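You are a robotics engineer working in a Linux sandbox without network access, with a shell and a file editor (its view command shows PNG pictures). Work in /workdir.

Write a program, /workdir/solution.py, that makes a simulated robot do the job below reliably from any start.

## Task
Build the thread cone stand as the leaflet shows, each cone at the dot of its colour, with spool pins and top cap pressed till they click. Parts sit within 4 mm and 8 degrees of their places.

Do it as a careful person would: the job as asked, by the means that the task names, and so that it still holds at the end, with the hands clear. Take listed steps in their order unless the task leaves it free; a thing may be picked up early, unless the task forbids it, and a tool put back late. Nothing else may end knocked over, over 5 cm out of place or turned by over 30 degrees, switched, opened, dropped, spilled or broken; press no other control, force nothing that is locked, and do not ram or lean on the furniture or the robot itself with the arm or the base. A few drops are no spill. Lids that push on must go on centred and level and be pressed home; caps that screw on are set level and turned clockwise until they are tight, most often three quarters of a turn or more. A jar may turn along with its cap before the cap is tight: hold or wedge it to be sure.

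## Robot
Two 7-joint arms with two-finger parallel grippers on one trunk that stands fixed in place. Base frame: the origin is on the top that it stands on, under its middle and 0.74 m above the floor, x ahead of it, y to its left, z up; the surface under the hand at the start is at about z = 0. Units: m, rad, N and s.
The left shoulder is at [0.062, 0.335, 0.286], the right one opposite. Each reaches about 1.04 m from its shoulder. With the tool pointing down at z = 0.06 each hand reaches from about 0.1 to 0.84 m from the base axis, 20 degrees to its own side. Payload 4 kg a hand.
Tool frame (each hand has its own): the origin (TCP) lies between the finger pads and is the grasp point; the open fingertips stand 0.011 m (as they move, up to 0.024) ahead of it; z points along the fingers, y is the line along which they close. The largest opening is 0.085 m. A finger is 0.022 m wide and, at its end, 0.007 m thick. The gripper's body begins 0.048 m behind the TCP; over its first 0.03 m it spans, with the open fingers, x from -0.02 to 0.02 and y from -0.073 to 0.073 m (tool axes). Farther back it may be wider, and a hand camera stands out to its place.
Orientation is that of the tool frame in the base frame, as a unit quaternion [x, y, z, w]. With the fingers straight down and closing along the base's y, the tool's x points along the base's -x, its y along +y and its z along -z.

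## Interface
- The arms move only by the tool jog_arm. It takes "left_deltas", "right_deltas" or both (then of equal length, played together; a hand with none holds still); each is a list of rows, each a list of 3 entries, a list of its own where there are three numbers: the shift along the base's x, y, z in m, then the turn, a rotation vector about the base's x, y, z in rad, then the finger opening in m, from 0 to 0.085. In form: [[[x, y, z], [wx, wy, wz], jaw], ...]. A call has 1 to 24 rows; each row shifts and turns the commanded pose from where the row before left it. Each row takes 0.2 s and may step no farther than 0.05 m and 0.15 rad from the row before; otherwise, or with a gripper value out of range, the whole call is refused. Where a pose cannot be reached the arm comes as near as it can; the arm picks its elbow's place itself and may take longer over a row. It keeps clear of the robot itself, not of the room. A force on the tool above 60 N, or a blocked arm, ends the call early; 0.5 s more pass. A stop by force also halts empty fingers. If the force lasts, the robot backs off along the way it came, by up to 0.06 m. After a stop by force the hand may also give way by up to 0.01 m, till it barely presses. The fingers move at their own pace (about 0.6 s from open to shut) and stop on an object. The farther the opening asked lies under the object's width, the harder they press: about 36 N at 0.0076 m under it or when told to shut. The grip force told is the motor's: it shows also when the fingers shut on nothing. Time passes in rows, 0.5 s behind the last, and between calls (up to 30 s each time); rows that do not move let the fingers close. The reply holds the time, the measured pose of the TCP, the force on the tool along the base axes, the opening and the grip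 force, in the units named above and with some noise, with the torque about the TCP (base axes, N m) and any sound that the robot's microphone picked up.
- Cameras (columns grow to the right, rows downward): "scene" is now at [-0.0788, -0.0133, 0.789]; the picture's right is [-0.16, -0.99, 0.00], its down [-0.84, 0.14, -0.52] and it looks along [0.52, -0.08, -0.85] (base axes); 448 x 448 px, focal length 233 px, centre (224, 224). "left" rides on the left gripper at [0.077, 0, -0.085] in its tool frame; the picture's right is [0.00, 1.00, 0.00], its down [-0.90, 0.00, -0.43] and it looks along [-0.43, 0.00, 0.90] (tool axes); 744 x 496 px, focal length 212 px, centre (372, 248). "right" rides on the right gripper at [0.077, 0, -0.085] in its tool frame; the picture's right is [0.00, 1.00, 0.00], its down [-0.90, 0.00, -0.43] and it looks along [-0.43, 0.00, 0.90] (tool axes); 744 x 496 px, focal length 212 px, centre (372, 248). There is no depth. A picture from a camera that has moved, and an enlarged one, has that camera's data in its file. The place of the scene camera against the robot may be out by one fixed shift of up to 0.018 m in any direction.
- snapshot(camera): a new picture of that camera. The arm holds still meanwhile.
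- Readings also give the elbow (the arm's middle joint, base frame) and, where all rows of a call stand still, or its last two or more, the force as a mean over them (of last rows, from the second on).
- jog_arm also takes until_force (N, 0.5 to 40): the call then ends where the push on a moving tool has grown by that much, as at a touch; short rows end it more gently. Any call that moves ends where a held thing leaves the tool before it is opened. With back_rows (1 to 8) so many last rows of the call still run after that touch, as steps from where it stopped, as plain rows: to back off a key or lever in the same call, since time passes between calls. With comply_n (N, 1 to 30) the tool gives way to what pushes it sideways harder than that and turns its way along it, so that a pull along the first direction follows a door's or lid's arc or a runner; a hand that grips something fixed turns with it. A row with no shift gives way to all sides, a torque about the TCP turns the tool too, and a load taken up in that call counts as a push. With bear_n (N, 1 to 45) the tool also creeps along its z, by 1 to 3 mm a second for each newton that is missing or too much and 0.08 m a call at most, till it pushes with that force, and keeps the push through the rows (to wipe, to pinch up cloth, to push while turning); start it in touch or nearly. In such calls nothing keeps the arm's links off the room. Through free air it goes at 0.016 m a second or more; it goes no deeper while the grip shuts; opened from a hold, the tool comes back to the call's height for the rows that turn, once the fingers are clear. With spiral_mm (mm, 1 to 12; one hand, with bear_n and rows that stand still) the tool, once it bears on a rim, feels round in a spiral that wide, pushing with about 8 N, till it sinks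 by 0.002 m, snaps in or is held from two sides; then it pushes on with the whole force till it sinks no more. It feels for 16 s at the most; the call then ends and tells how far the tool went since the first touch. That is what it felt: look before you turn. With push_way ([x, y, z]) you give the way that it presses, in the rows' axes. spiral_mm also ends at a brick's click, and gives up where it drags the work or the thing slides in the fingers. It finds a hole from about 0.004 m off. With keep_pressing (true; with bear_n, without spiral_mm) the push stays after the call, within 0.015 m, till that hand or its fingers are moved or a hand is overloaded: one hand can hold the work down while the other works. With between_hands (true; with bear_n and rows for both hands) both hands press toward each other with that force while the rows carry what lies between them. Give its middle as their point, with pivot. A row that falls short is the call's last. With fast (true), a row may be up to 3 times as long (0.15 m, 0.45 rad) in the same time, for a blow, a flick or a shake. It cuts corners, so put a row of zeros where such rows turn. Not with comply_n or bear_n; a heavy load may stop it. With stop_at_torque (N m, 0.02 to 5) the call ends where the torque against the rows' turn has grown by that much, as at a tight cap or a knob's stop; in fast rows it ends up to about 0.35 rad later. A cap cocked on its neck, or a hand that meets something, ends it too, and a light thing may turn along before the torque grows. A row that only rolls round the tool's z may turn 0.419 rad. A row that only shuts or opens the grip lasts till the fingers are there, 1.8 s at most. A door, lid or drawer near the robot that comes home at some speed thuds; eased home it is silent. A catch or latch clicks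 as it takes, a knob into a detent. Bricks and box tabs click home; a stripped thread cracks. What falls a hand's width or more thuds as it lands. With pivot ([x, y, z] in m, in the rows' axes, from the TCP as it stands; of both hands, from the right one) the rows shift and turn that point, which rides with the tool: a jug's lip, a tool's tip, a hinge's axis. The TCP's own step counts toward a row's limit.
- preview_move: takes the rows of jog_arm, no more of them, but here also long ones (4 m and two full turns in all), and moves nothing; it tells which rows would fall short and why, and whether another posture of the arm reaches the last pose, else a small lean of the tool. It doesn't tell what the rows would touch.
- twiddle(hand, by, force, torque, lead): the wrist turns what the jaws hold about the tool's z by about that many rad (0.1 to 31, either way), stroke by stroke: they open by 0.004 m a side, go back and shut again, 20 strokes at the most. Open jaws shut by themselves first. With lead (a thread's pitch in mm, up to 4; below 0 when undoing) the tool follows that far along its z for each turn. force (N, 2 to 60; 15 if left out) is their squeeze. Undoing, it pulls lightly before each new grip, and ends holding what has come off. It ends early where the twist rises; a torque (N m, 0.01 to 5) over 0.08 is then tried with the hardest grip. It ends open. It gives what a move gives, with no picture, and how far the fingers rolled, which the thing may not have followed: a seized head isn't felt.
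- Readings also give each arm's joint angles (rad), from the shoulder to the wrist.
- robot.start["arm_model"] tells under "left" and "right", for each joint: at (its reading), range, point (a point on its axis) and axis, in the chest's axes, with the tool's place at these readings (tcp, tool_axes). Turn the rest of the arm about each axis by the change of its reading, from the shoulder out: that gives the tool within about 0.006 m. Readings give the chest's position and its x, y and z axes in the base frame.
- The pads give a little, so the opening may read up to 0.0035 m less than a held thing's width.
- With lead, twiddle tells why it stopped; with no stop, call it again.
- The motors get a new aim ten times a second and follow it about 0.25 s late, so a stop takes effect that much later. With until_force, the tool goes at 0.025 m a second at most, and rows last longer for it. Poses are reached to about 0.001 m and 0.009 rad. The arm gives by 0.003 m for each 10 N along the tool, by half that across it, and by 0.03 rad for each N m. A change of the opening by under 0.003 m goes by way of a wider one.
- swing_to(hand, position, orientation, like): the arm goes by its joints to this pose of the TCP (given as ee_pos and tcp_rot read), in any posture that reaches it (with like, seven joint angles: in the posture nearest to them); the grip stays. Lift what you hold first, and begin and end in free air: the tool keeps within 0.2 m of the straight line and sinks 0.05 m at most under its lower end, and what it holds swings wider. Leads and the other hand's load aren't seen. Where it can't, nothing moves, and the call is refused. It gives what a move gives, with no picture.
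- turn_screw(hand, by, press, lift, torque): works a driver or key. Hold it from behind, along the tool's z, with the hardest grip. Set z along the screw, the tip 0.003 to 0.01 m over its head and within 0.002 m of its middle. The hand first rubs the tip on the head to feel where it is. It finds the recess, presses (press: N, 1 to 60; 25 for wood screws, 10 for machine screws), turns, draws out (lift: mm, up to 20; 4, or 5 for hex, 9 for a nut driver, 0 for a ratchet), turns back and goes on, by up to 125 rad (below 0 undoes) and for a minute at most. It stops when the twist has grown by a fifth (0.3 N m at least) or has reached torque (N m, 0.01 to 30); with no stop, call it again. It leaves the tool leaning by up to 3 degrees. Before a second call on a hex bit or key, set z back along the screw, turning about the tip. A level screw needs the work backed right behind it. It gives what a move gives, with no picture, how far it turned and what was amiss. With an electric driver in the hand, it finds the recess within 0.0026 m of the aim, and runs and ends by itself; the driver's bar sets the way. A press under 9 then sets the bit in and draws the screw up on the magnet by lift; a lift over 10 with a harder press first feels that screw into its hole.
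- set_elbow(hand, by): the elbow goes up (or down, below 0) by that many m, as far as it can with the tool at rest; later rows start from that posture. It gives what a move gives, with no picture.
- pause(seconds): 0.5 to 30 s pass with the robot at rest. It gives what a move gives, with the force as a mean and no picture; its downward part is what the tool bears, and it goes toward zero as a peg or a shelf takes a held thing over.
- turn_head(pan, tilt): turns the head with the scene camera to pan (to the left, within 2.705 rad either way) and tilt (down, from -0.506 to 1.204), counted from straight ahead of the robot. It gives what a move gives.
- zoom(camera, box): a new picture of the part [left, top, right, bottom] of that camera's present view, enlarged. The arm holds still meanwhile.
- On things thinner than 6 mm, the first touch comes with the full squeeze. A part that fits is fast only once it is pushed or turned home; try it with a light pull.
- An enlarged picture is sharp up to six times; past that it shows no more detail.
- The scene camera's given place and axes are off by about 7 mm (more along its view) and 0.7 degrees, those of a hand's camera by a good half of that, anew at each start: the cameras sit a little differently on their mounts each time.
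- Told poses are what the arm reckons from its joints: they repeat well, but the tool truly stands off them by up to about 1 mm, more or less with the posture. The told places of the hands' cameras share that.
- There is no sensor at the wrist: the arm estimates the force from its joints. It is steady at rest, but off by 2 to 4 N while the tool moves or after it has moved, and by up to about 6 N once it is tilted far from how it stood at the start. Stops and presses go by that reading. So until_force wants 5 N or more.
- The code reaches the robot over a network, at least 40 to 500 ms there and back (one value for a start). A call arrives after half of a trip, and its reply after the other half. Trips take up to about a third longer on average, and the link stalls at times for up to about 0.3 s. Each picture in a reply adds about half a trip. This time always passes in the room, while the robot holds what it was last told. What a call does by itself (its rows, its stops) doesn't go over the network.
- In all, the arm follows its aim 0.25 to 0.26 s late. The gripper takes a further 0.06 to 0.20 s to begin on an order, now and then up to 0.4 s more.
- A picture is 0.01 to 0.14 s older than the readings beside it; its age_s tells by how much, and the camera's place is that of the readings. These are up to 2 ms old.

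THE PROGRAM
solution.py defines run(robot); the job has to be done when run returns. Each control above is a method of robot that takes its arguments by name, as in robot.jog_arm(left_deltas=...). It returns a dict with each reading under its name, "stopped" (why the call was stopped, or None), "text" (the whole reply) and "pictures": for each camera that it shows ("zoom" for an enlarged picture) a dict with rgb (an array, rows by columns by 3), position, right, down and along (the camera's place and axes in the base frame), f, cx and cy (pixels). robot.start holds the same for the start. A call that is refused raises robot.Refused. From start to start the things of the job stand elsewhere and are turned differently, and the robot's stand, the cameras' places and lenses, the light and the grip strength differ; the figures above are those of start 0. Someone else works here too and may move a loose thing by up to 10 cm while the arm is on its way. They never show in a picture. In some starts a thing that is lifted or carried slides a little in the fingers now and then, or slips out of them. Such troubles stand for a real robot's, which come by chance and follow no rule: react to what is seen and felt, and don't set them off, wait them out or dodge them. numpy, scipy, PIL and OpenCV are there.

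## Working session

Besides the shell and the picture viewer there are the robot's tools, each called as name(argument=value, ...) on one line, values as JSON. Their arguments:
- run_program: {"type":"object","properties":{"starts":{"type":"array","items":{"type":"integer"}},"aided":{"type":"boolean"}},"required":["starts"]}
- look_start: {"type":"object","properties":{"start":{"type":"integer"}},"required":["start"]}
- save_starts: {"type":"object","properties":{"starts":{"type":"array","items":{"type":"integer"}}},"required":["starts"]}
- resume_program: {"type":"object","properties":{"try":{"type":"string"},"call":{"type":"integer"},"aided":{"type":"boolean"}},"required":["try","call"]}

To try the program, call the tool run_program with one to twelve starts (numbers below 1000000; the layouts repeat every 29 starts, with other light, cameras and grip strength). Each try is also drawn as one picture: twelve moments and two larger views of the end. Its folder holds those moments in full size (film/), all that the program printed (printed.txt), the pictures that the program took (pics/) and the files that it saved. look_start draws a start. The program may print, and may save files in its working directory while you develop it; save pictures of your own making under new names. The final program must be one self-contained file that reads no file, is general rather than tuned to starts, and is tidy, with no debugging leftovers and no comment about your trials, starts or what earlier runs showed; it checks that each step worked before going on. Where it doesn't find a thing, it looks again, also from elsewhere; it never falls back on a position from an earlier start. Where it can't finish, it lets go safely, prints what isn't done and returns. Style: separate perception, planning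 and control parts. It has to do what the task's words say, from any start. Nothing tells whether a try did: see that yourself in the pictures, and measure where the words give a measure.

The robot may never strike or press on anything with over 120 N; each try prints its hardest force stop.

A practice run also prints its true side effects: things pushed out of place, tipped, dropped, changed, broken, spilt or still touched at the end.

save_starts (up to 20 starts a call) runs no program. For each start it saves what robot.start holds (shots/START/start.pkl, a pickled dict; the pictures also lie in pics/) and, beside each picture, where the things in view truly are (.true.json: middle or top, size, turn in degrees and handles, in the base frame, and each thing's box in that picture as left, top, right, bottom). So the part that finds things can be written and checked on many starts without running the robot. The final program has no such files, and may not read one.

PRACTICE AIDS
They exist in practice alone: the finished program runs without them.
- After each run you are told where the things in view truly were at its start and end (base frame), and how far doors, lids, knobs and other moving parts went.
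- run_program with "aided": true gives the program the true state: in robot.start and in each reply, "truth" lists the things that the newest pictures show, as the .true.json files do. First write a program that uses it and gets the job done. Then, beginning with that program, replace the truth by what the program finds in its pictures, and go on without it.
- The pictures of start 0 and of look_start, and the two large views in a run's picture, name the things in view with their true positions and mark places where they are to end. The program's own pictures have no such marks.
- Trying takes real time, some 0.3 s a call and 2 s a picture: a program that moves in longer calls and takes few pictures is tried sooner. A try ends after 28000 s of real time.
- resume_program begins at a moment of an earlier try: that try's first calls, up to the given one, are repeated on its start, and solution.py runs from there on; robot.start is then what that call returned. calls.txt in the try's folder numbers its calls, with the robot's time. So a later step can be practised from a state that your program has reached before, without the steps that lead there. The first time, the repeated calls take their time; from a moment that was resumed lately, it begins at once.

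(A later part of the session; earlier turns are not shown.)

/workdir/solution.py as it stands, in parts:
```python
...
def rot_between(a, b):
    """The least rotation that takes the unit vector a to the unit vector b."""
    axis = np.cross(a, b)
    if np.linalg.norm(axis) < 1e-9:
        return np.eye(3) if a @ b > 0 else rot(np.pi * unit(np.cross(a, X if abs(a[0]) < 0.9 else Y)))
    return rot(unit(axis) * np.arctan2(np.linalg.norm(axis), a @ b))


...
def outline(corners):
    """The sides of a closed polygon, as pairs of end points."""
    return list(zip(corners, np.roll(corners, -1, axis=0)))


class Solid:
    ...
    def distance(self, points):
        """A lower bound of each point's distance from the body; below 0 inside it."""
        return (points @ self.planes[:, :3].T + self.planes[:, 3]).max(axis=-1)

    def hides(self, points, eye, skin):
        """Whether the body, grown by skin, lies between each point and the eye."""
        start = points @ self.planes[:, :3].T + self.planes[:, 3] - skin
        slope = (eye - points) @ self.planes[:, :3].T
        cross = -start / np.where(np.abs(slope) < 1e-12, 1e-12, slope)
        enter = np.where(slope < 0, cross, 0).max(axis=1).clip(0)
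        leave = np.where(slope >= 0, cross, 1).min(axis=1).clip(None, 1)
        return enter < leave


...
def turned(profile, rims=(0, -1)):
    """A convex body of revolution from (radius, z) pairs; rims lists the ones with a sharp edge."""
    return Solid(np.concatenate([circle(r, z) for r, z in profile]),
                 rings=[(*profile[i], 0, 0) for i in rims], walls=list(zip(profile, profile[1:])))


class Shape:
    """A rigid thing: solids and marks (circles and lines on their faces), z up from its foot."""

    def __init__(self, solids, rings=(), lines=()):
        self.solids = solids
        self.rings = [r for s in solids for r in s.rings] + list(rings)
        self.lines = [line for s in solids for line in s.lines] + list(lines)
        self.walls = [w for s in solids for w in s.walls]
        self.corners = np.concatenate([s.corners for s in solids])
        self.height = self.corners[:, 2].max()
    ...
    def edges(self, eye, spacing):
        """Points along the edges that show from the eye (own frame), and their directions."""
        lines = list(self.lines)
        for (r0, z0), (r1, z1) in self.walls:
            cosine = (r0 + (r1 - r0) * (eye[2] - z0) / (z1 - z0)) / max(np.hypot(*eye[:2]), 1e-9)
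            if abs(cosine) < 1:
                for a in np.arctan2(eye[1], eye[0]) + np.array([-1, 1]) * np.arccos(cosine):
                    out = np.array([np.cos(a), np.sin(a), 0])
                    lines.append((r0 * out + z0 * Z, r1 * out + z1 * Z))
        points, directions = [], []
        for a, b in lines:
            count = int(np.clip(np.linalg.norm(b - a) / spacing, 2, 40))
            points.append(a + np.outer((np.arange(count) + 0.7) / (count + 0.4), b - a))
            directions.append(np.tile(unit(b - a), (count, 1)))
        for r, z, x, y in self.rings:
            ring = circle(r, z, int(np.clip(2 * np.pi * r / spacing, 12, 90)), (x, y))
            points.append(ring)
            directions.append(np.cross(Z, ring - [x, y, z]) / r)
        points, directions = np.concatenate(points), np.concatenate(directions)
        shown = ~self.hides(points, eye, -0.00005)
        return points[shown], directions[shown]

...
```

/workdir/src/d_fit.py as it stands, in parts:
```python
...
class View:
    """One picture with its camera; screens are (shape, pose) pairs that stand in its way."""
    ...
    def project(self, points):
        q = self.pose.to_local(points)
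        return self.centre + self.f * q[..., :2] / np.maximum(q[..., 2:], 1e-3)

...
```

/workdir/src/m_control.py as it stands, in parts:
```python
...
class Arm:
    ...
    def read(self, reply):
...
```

View /workdir/m1.png

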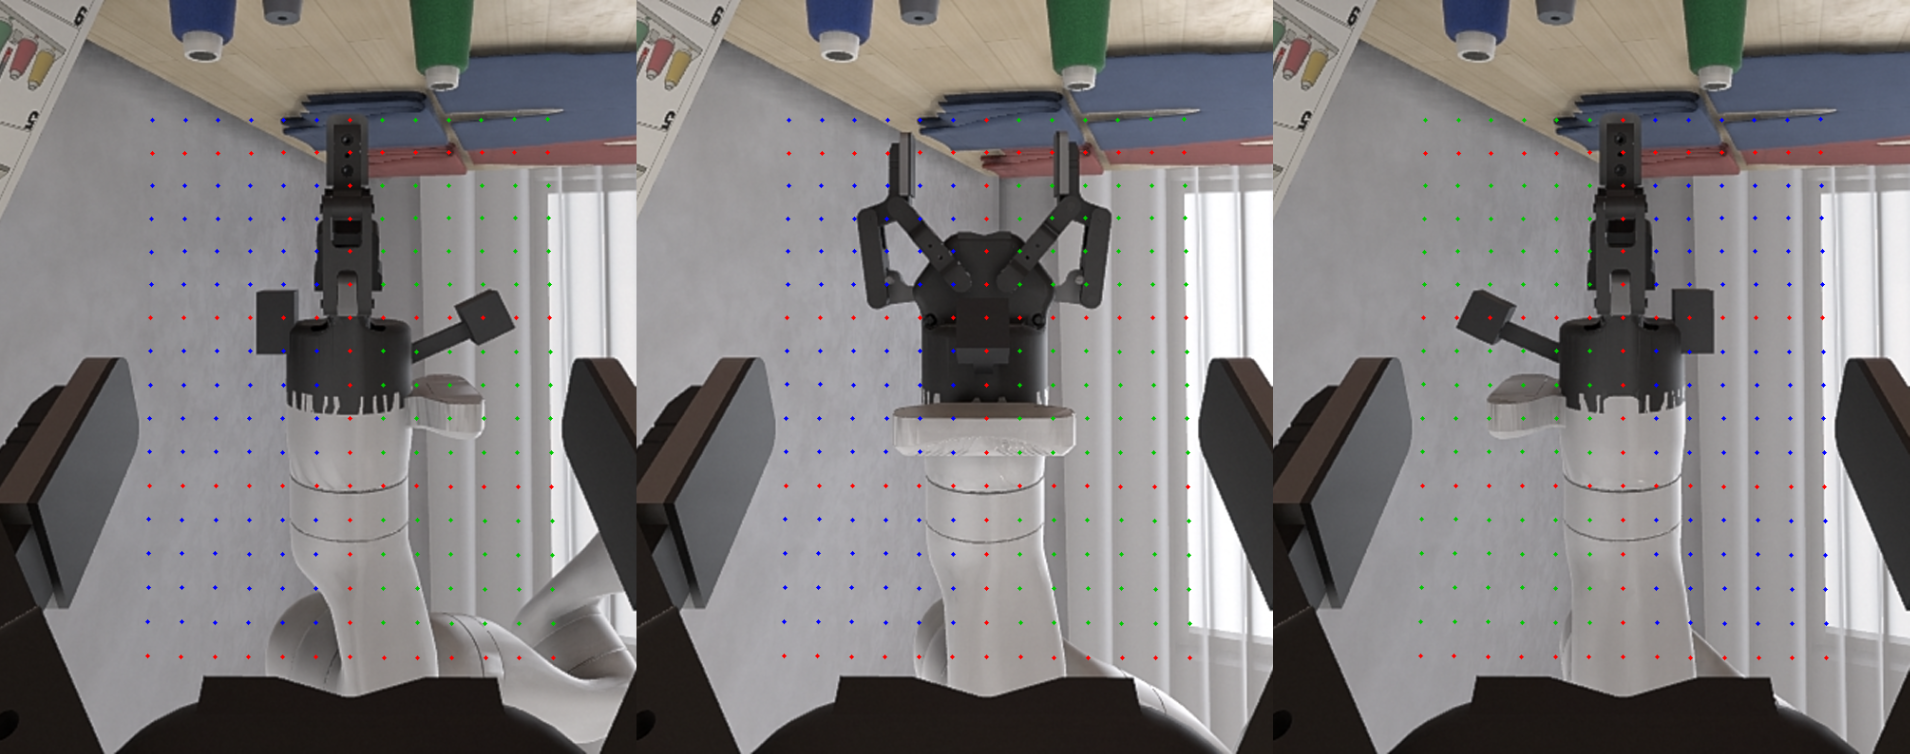

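View /workdir/m2.png

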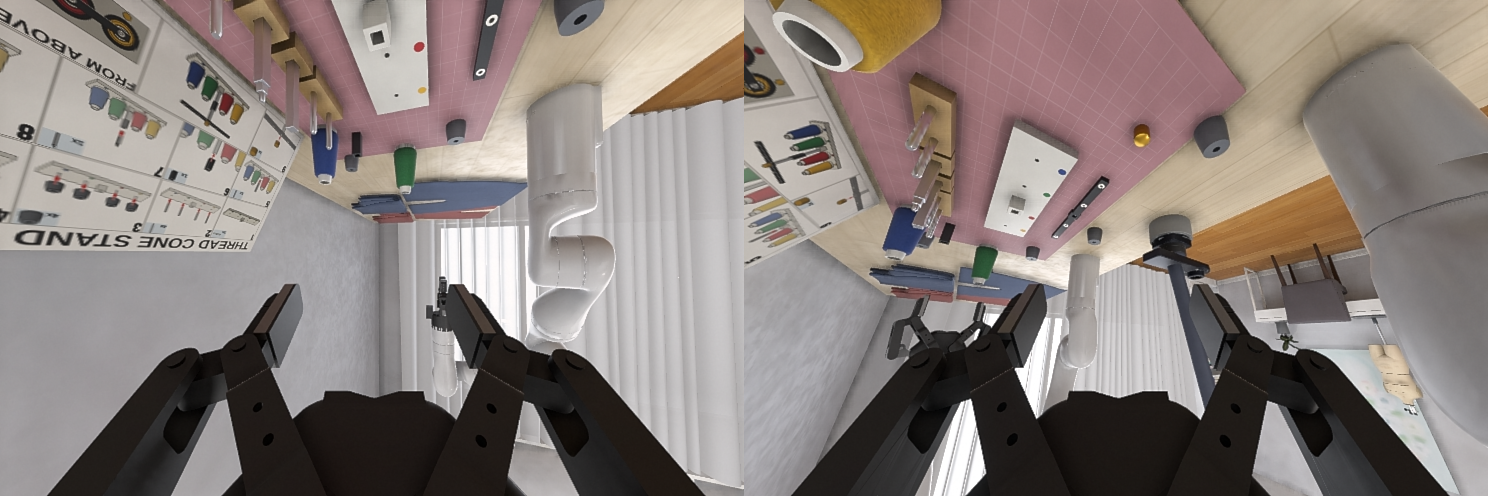

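```bash
cd /workdir && cp -r src src_old && cat > src/a_head.py <<'E'
"""Builds the thread cone stand of the leaflet.

The file has five parts: geometry (poses, solids, the parts' shapes), perception (pictures to
poses), planning (reach, clearance, choice of grasps), control (the arms) and the job itself.
Lengths are in metres and angles in radians; poses are in the base frame unless named otherwise.
"""
import functools
import itertools
from collections import namedtuple
from dataclasses import dataclass

import cv2
import numpy as np
from scipy.ndimage import maximum_filter1d
from scipy.optimize import least_squares
from scipy.spatial import ConvexHull
from scipy.spatial.transform import Rotation

E
cat > src/b_geometry.py <<'E'
# ======================================================================================
# Geometry
# ======================================================================================

X, Y, Z = np.eye(3)


def unit(v):
    return np.asarray(v, float) / np.maximum(np.linalg.norm(v, axis=-1, keepdims=True), 1e-12)


def rot(rotvec):
    return Rotation.from_rotvec(rotvec).as_matrix()


def rotvec_of(matrix):
    return Rotation.from_matrix(matrix).as_rotvec()


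def angle_of(matrix):
    return np.arccos(np.clip((np.trace(matrix, axis1=-2, axis2=-1) - 1) / 2, -1, 1))


def rot_between(a, b):
    """The least rotation that takes the unit vector a to the unit vector b."""
    axis = np.cross(a, b)
    return rot(unit(axis) * np.arctan2(np.linalg.norm(axis), a @ b))


def wrap(angle, period=2 * np.pi):
    return (angle + period / 2) % period - period / 2


def compass(count, span=2 * np.pi):
    return np.arange(count) * span / count


class Pose:
    """A place p and an orientation R, whose columns are the frame's axes; or an array of them."""

    def __init__(self, p=(0, 0, 0), R=np.eye(3)):
        p, R = np.asarray(p, float), np.asarray(R, float)
        batch = np.broadcast_shapes(p.shape[:-1], R.shape[:-2])
        self.p, self.R = np.broadcast_to(p, batch + (3,)), np.broadcast_to(R, batch + (3, 3))

    def __matmul__(self, other):
        return Pose(self.p + (self.R @ other.p[..., None])[..., 0], self.R @ other.R)

    def __getitem__(self, index):
        return Pose(self.p[index], self.R[index])

    def flat(self):
        return Pose(self.p.reshape(-1, 3), self.R.reshape(-1, 3, 3))

    def inverse(self):
        back = self.R.swapaxes(-1, -2)
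        return Pose(-(back @ self.p[..., None])[..., 0], back)

    def to_world(self, points):
        return np.asarray(points) @ self.R.swapaxes(-1, -2) + (self.p[..., None, :] if self.p.ndim > 1 else self.p)

    def to_local(self, points):
        return (np.asarray(points) - self.p) @ self.R

    def shifted(self, by):
        return Pose(self.p + by, self.R)

    def at_height(self, z):
        return self.shifted(np.multiply.outer(z - self.p[..., 2], Z))

    def turned_about(self, point, turn):
        return Pose(point + turn @ (self.p - point), turn @ self.R)

    @property
    def axis(self):
        return self.R[..., 2]

    @property
    def tilt(self):
        return np.arccos(np.clip(self.R[..., 2, 2], -1, 1))

    @property
    def yaw(self):
        return np.arctan2(self.R[..., 1, 0], self.R[..., 0, 0])


def stack(poses):
    poses = [pose.flat() for pose in poses]
    return Pose(np.concatenate([pose.p for pose in poses]), np.concatenate([pose.R for pose in poses]))


def upright(p, yaw=0.0):
    return Pose(p, rot(np.multiply.outer(yaw, Z)))


def circle(radius, z, count=24, centre=(0, 0)):
    a = compass(count)
    return np.c_[centre[0] + radius * np.cos(a), centre[1] + radius * np.sin(a), np.full(count, z)]


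def rectangle(hx, hy, z, centre=(0, 0)):
    return np.array([[centre[0] + sx * hx, centre[1] + sy * hy, z]
                     for sx, sy in ((-1, -1), (1, -1), (1, 1), (-1, 1))])


def outline(corners):
    """The sides of a closed polygon, as pairs of end points."""
    return list(zip(corners, np.roll(corners, -1, axis=0)))


class Solid:
    """A convex body, with the straight edges, rims and cone walls that show in a picture."""

    def __init__(self, corners, lines=(), rings=(), walls=()):
        self.corners = np.asarray(corners, float)
        hull = ConvexHull(self.corners)
        self.planes, self.triangles = np.unique(hull.equations.round(7), axis=0), self.corners[hull.simplices]
        self.lines, self.rings, self.walls = list(lines), list(rings), list(walls)

    def distance(self, points):
        """A lower bound of each point's distance from the body; below 0 inside it."""
        return (points @ self.planes[:, :3].T + self.planes[:, 3]).max(axis=-1)

    def hides(self, points, eye, skin):
        """Whether the body, grown by skin, lies between each point and the eye."""
        start = points @ self.planes[:, :3].T + self.planes[:, 3] - skin
        slope = (eye - points) @ self.planes[:, :3].T
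        cross = -start / np.where(np.abs(slope) < 1e-12, 1e-12, slope)
        enter = np.where(slope < 0, cross, 0).max(axis=-1).clip(0)
        leave = np.where(slope >= 0, cross, 1).min(axis=-1).clip(None, 1)
        return enter < leave

    def surface(self, spacing):
        """Points spread over the surface; corners come first."""
        count = int(np.ptp(self.corners, axis=0).max() / spacing * 1.5) + 1
        shares = np.array([(i, j, count - i - j) for i in range(count + 1) for j in range(count + 1 - i)]) / count
        points = np.r_[self.corners, (shares @ self.triangles).reshape(-1, 3)]
        return points[np.unique(np.rint(points / spacing), axis=0, return_index=True)[1]]


def block(hx, hy, z0, z1, centre=(0, 0)):
    low, high = rectangle(hx, hy, z0, centre), rectangle(hx, hy, z1, centre)
    return Solid(np.r_[low, high], lines=outline(low) + outline(high) + list(zip(low, high)))


def turned(profile, rims=(0, -1), count=24):
    """A convex body of revolution from (radius, z) pairs; rims lists the ones with a sharp edge."""
    return Solid(np.concatenate([circle(r, z, count) for r, z in profile]),
                 rings=[(*profile[i], 0, 0) for i in rims], walls=list(zip(profile, profile[1:])))


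def prism(half_x, profile):
    return Solid([(x, y, z) for x in (-half_x, half_x) for y, z in profile])


def rod(a, b, radius):
    """A thick straight piece with rounded ends."""
    ball = np.concatenate([circle(0.7, -0.7, 4), circle(1, 0, 8), circle(0.7, 0.7, 4), [Z, -Z]]) * radius
    return Solid(np.r_[ball + a, ball + b])


class Shape:
    """A rigid thing: solids and marks (circles and lines on their faces), z up from its foot."""

    def __init__(self, solids, rings=(), lines=()):
        self.solids = solids
        self.rings = [r for s in solids for r in s.rings] + list(rings)
        self.lines = [line for s in solids for line in s.lines] + list(lines)
        self.walls = [w for s in solids for w in s.walls]
        self.corners = np.concatenate([s.corners for s in solids])
        self.height = self.corners[:, 2].max()
        self.middle = Z * self.height / 2
        self.radius = np.linalg.norm(self.corners - self.middle, axis=1).max()

    @functools.cached_property
    def surface(self):
        return np.concatenate([s.surface(0.005) for s in self.solids])

    def edges(self, eye, spacing):
        """Points along the edges that show from the eye (own frame), and their directions."""
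        lines = list(self.lines)
        for (r0, z0), (r1, z1) in self.walls:
            cosine = (r0 + (r1 - r0) * (eye[2] - z0) / (z1 - z0)) / max(np.hypot(*eye[:2]), 1e-9)
            if abs(cosine) < 1:
                for a in np.arctan2(eye[1], eye[0]) + np.array([-1, 1]) * np.arccos(cosine):
                    out = np.array([np.cos(a), np.sin(a), 0])
                    lines.append((r0 * out + z0 * Z, r1 * out + z1 * Z))
        points, directions = [], []
        for a, b in lines:
            count = int(np.clip(np.linalg.norm(b - a) / spacing, 2, 40))
            points.append(a + np.outer((np.arange(count) + 0.7) / (count + 0.4), b - a))
            directions.append(np.tile(unit(b - a), (count, 1)))
        for r, z, x, y in self.rings:
            ring = circle(r, z, int(np.clip(2 * np.pi * r / spacing, 12, 90)), (x, y))
            points.append(ring)
            directions.append(np.cross(Z, ring - [x, y, z]) / r)
        points, directions = np.concatenate(points), np.concatenate(directions)
        shown = ~self.hides(points, eye, -0.00005)
        return points[shown], directions[shown]

    def hides(self, points, eye, skin):
        return np.any([s.hides(points, eye, skin) for s in self.solids], axis=0)

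    def distance(self, points):
        return np.min([s.distance(points) for s in self.solids], axis=0)


class Relief:
    """The height of what stands on each spot of the table; bodies are (shape, pose) pairs."""

    CORNER, EXTENT = np.array([-0.3, -0.9]), np.array([1.6, 1.8])

    def __init__(self, bodies, margin, floor=0.0):
        self.cell = max(0.0015, margin / 4)
        self.heights = np.full((self.EXTENT / self.cell).astype(int), floor + margin, np.float32)
        for shape, pose in bodies:
            for solid in shape.solids:
                self._raise(solid, pose, margin)

    def _index(self, points):
        return np.rint((points[..., :2] - self.CORNER) / self.cell).astype(int).clip(0, np.add(self.heights.shape, -1))

    def _raise(self, solid, pose, margin):
        corners = pose.to_world(solid.corners)
        low, high = self._index(corners.min(axis=0) - margin), self._index(corners.max(axis=0) + margin) + 1
        x, y = (self.CORNER[i] + self.cell * np.arange(low[i], high[i]) for i in (0, 1))
        normals = solid.planes[:, :3] @ pose.R.T
        rise = np.where(np.abs(normals[:, 2]) < 1e-6, 1e-6, normals[:, 2])
        z = (margin - solid.planes[:, 3] + normals @ pose.p
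             - x[:, None, None] * normals[:, 0] - y[:, None] * normals[:, 1]) / rise
        top = np.minimum(z[..., rise > 0].min(axis=-1), corners[:, 2].max() + margin)
        patch = self.heights[low[0]:high[0], low[1]:high[1]]
        np.maximum(patch, np.where(top > z[..., rise < 0].max(axis=-1), top, 0), out=patch)

    def under(self, points):
        index = self._index(points)
        return self.heights[index[..., 0], index[..., 1]]

    def lack(self, points):
        """How far each set of points must rise to be clear; below 0 where it is."""
        return (self.under(points) - points[..., 2]).max(axis=-1)


E
cat > src/c_shapes.py <<'E'
COLOURS = ("yellow", "red", "green", "blue")

# The project board, a pink mat with a rack: x runs along the rack, y points to the leaflet.
MAT_TOP = 0.006
MAT_HALF = (0.336, 0.195)
RACK_Y = 0.095
PIN_SLOTS, MAST_SLOTS = (-0.125, -0.075, 0.075, 0.125), (-0.025, 0.025)
PIN_SLOT_FLOOR = 0.013
BOARD = Shape([block(*MAT_HALF, 0, MAT_TOP)]
              + [block(half, 0.018, MAT_TOP - 0.001, 0.0265, (side * x, RACK_Y))
                 for half, x in ((0.02, 0.025), (0.046, 0.097)) for side in (-1, 1)])
LEAFLET = Shape([prism(0.215, [(0.2, 0), (0.352, 0.27), (0.365, 0.27), (0.4, 0)])])

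# The base plate: its origin is under the mast socket, x runs along the row of holes and y points
# away from the coloured dots.
PLATE_TOP, SOCKET_TOP = 0.018, 0.044
HOLES_X = (-0.118, -0.048, 0.048, 0.118)
DOTS_Y, DOT_RADIUS = -0.039, 0.006
PLATE = Shape([block(0.155, 0.044, 0, PLATE_TOP, (0, -0.004)), block(0.012, 0.012, PLATE_TOP - 0.001, SOCKET_TOP)],
              rings=[(r, PLATE_TOP, x, y) for x in HOLES_X for r, y in ((0.003, 0), (DOT_RADIUS, DOTS_Y))],
              lines=outline(rectangle(0.0063, 0.0063, SOCKET_TOP)))

BAR_SOLIDS = [block(0.012, 0.011, 0, 0.01), block(0.132, 0.008, 0.0001, 0.0099)]
BAR_EYELETS = [(r, z, x, 0) for x in HOLES_X for r in (0.0027, 0.0056) for z in (0, 0.01)]
BAR_WITH_PEG = Shape(BAR_SOLIDS + [turned([(0.003, 0.009), (0.003, 0.0173), (0.0019, 0.0187)], rims=(2,))],
                     rings=BAR_EYELETS)


@dataclass(eq=False)
class Kind:
    """A sort of part.

    The fingers may hold it between the heights of zone and aim at the height grip, where it is
    width thick. It looks the same in so many turns round its axis, and upside down if two_ended;
    on its side its axis dips by slope. Slim parts do not stand by themselves.
    """
    name: str
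    shape: Shape
    material: str
    width: float
    grip: float
    zone: tuple
    turns: int = 24
    two_ended: bool = False
    slope: float = 0.0
    slim: bool = False

    @property
    def round(self):
        return self.turns > 4

    @functools.cached_property
    def symmetries(self):
        turns = upright(np.zeros(3), compass(self.turns))
        return stack([turns] + [turns @ Pose(Z * self.shape.height, rot(np.pi * Y))] * self.two_ended)


PIN = Kind("spool pin", Shape([turned([(0.0045, 0.012), (0.0045, 0.0718), (0.003, 0.075)], rims=(0, 2)),
                               turned([(0.003, 0), (0.003, 0.013)], rims=(0,))]),
           "steel", 0.009, 0.063, (0.04, 0.072), slim=True)
HOLDER = Kind("cone holder", Shape([turned([(0.0201, 0), (0.01655, 0.034)])],
                                   rings=[(0.0049, z, 0, 0) for z in (0, 0.034)]),
              "grey", 0.04, 0.019, (0.004, 0.034), slope=0.104)
CONE_SHAPE = Shape([turned([(0.0262, 0.0069), (0.0295, 0.0126), (0.0215, 0.0957), (0.019, 0.099)], rims=(1, 3)),
                    turned([(0.025, 0), (0.0129, 0.112)])], rings=[(0.0099, 0.112, 0, 0)])
CONES = {colour: Kind(colour + " cone", CONE_SHAPE, colour, 0.048, 0.083, (0.05, 0.096), slope=0.096)
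         for colour in COLOURS}
LOWER_MAST = Kind("lower mast", Shape([block(0.006, 0.006, 0, 0.105)]),
                  "steel", 0.012, 0.093, (0.06, 0.105), turns=4, two_ended=True, slim=True)
JOINER = Kind("mast joiner", Shape([block(0.01, 0.01, 0, 0.048)],
                                   lines=outline(rectangle(0.0064, 0.0064, 0)) + outline(rectangle(0.0064, 0.0064, 0.048))),
              "black", 0.02, 0.034, (0.012, 0.048), turns=4, two_ended=True)
UPPER_MAST = Kind("upper mast", Shape([block(0.006, 0.006, 0, 0.0843), block(0.0042, 0.0042, 0.084, 0.0935),
                                       turned([(0.003, 0.093), (0.003, 0.1016), (0.0019, 0.103)], rims=(2,))]),
                  "steel", 0.012, 0.071, (0.04, 0.084), turns=4, slim=True)
BAR = Kind("guide bar", Shape(BAR_SOLIDS, rings=BAR_EYELETS,
                              lines=outline(rectangle(0.0045, 0.0045, 0)) + outline(rectangle(0.0045, 0.0045, 0.01))),
           "black", 0.022, 0.005, (0, 0.01), turns=2, two_ended=True)
CAP = Kind("top cap", Shape([turned([(0.011, 0), (0.011, 0.016), (0.01, 0.018), (0.007, 0.02)], rims=(0, 1))],
                            rings=[(0.0032, 0, 0, 0)]),
           "brass", 0.022, 0.010, (0.001, 0.016))
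LOOSE_PARTS = [HOLDER] * 4 + list(CONES.values()) + [JOINER, BAR, CAP]
TALLEST = 0.125

# One step of the leaflet: the part's foot ends at (x, 0, z) in the plate's frame, after sliding
# down by entry; on is the step whose part takes it up, or None for the plate itself.
Step = namedtuple("Step", "kind x z entry on clicks", defaults=(None, False))


def leaflet_steps(dot_colours):
    pins = [Step(PIN, x, 0.006, 0.012, clicks=True) for x in HOLES_X]
    holders = [Step(HOLDER, pin.x, PLATE_TOP, 0.063, pin) for pin in pins]
    cones = [Step(CONES[colour], pin.x, PLATE_TOP, 0.063, pin) for pin, colour in zip(pins, dot_colours)]
    lower = Step(LOWER_MAST, 0, PLATE_TOP, 0.026)
    joiner = Step(JOINER, 0, 0.101, 0.022, lower)
    upper = Step(UPPER_MAST, 0, 0.127, 0.022, joiner)
    bar = Step(BAR, 0, 0.2115, 0.0185, upper)
    cap = Step(CAP, 0, 0.2215, 0.0087, bar, clicks=True)
    return pins + holders + cones + [lower, joiner, upper, bar, cap]


# The robot's own head post and arm columns.
TRUNK = Shape([turned([(0.048, 0), (0.048, 0.08)], count=12), block(0.085, 0.032, 0.07, 0.12),
               turned([(0.028, 0.1), (0.028, 0.9)], count=12)]
              + [rod([0.06, y, 0], [0.06, y, 0.3], 0.06) for y in (-0.333, 0.333)])


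def fingertip_reach(opening):
    """How far the fingertips stand ahead of the TCP."""
    return np.sqrt(0.057 ** 2 - (opening / 2 - 0.006) ** 2) - 0.0328


@functools.lru_cache(maxsize=None)
def finger_shape(millimetres):
    """The pads, their links and the palm in the tool frame, at an opening."""
    gap, tip = millimetres / 2000, fingertip_reach(millimetres / 1000)
    pad = [(gap, tip), (gap + 0.0075, tip), (gap + 0.014, tip - 0.008), (gap + 0.014, tip - 0.0375), (gap, tip - 0.0375)]
    links = [(gap, tip - 0.037), (gap + 0.016, tip - 0.036), (gap + 0.033, tip - 0.046),
             (0.064 + gap / 4, -0.09), (0, -0.1), (0, -0.048)]
    return Shape([prism(half, [(side * y, z) for y, z in profile])
                  for half, profile in ((0.011, pad), (0.019, links)) for side in (-1, 1)])


WRIST = Shape([turned([(0.045, -0.3), (0.038, -0.22), (0.038, -0.098)], count=12),
               block(0.03, 0.017, -0.12, -0.082, (0.07, 0)), block(0.014, 0.025, -0.122, -0.082, (-0.043, 0)),
               block(0.024, 0.047, -0.17, -0.136, (0.058, 0))])


@functools.lru_cache(maxsize=None)
def hand_points(*openings):
    """Points on the hand in the tool frame, with the fingers at each of the openings (mm)."""
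    fingers = [solid.surface(0.007 if i < 2 else 0.014)
               for opening in openings for i, solid in enumerate(finger_shape(opening).solids)]
    return np.concatenate(fingers + [solid.surface(0.02) for solid in WRIST.solids])


E
cd dev && python3 - <<'E'
import sys; sys.argv=['x']
exec(open('/workdir/src/a_head.py').read()); exec(open('/workdir/src/b_geometry.py').read()); exec(open('/workdir/src/c_shapes.py').read()); exec(open('/workdir/src/d_fit.py').read())
import pickle,glob,time
from PIL import Image
print(len(hand_points(40)),len(hand_points(40,20)),len(CONE_SHAPE.surface),len(BAR.shape.surface),len(CAP.shape.surface))
L=pickle.load(open(glob.glob('/workdir/runs/010*/log.pkl')[0],'rb')); ims=[]
bd=upright([.356,.079,0],-np.pi/2)
for i in (0,5):
    v=View(L[i][1],Pose(*L[i][2])); im=cv2.resize(v.rgb,None,fx=1.3,fy=1.3)
    for sh,p in ((TRUNK,Pose()),(LEAFLET,bd),(BOARD,bd)):
        for s in sh.solids:
            P=p.to_world(s.corners); P=P[v.pose.to_local(P)[:,2]>0.03]
            if len(P)>2: cv2.polylines(im,[cv2.convexHull((v.project(P)*1.3).astype(np.int32))],True,(0,255,0),1)
    ims.append(im)
Image.fromarray(np.hstack(ims)).save('/workdir/m1.png')
t=time.time(); r=Relief([(BOARD,bd),(LEAFLET,bd),(CONE_SHAPE,upright([.4,.3,0]))],0.0025); print(time.time()-t)
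E
```

```text
598 926 1747 708 98
0.016187191009521484
```

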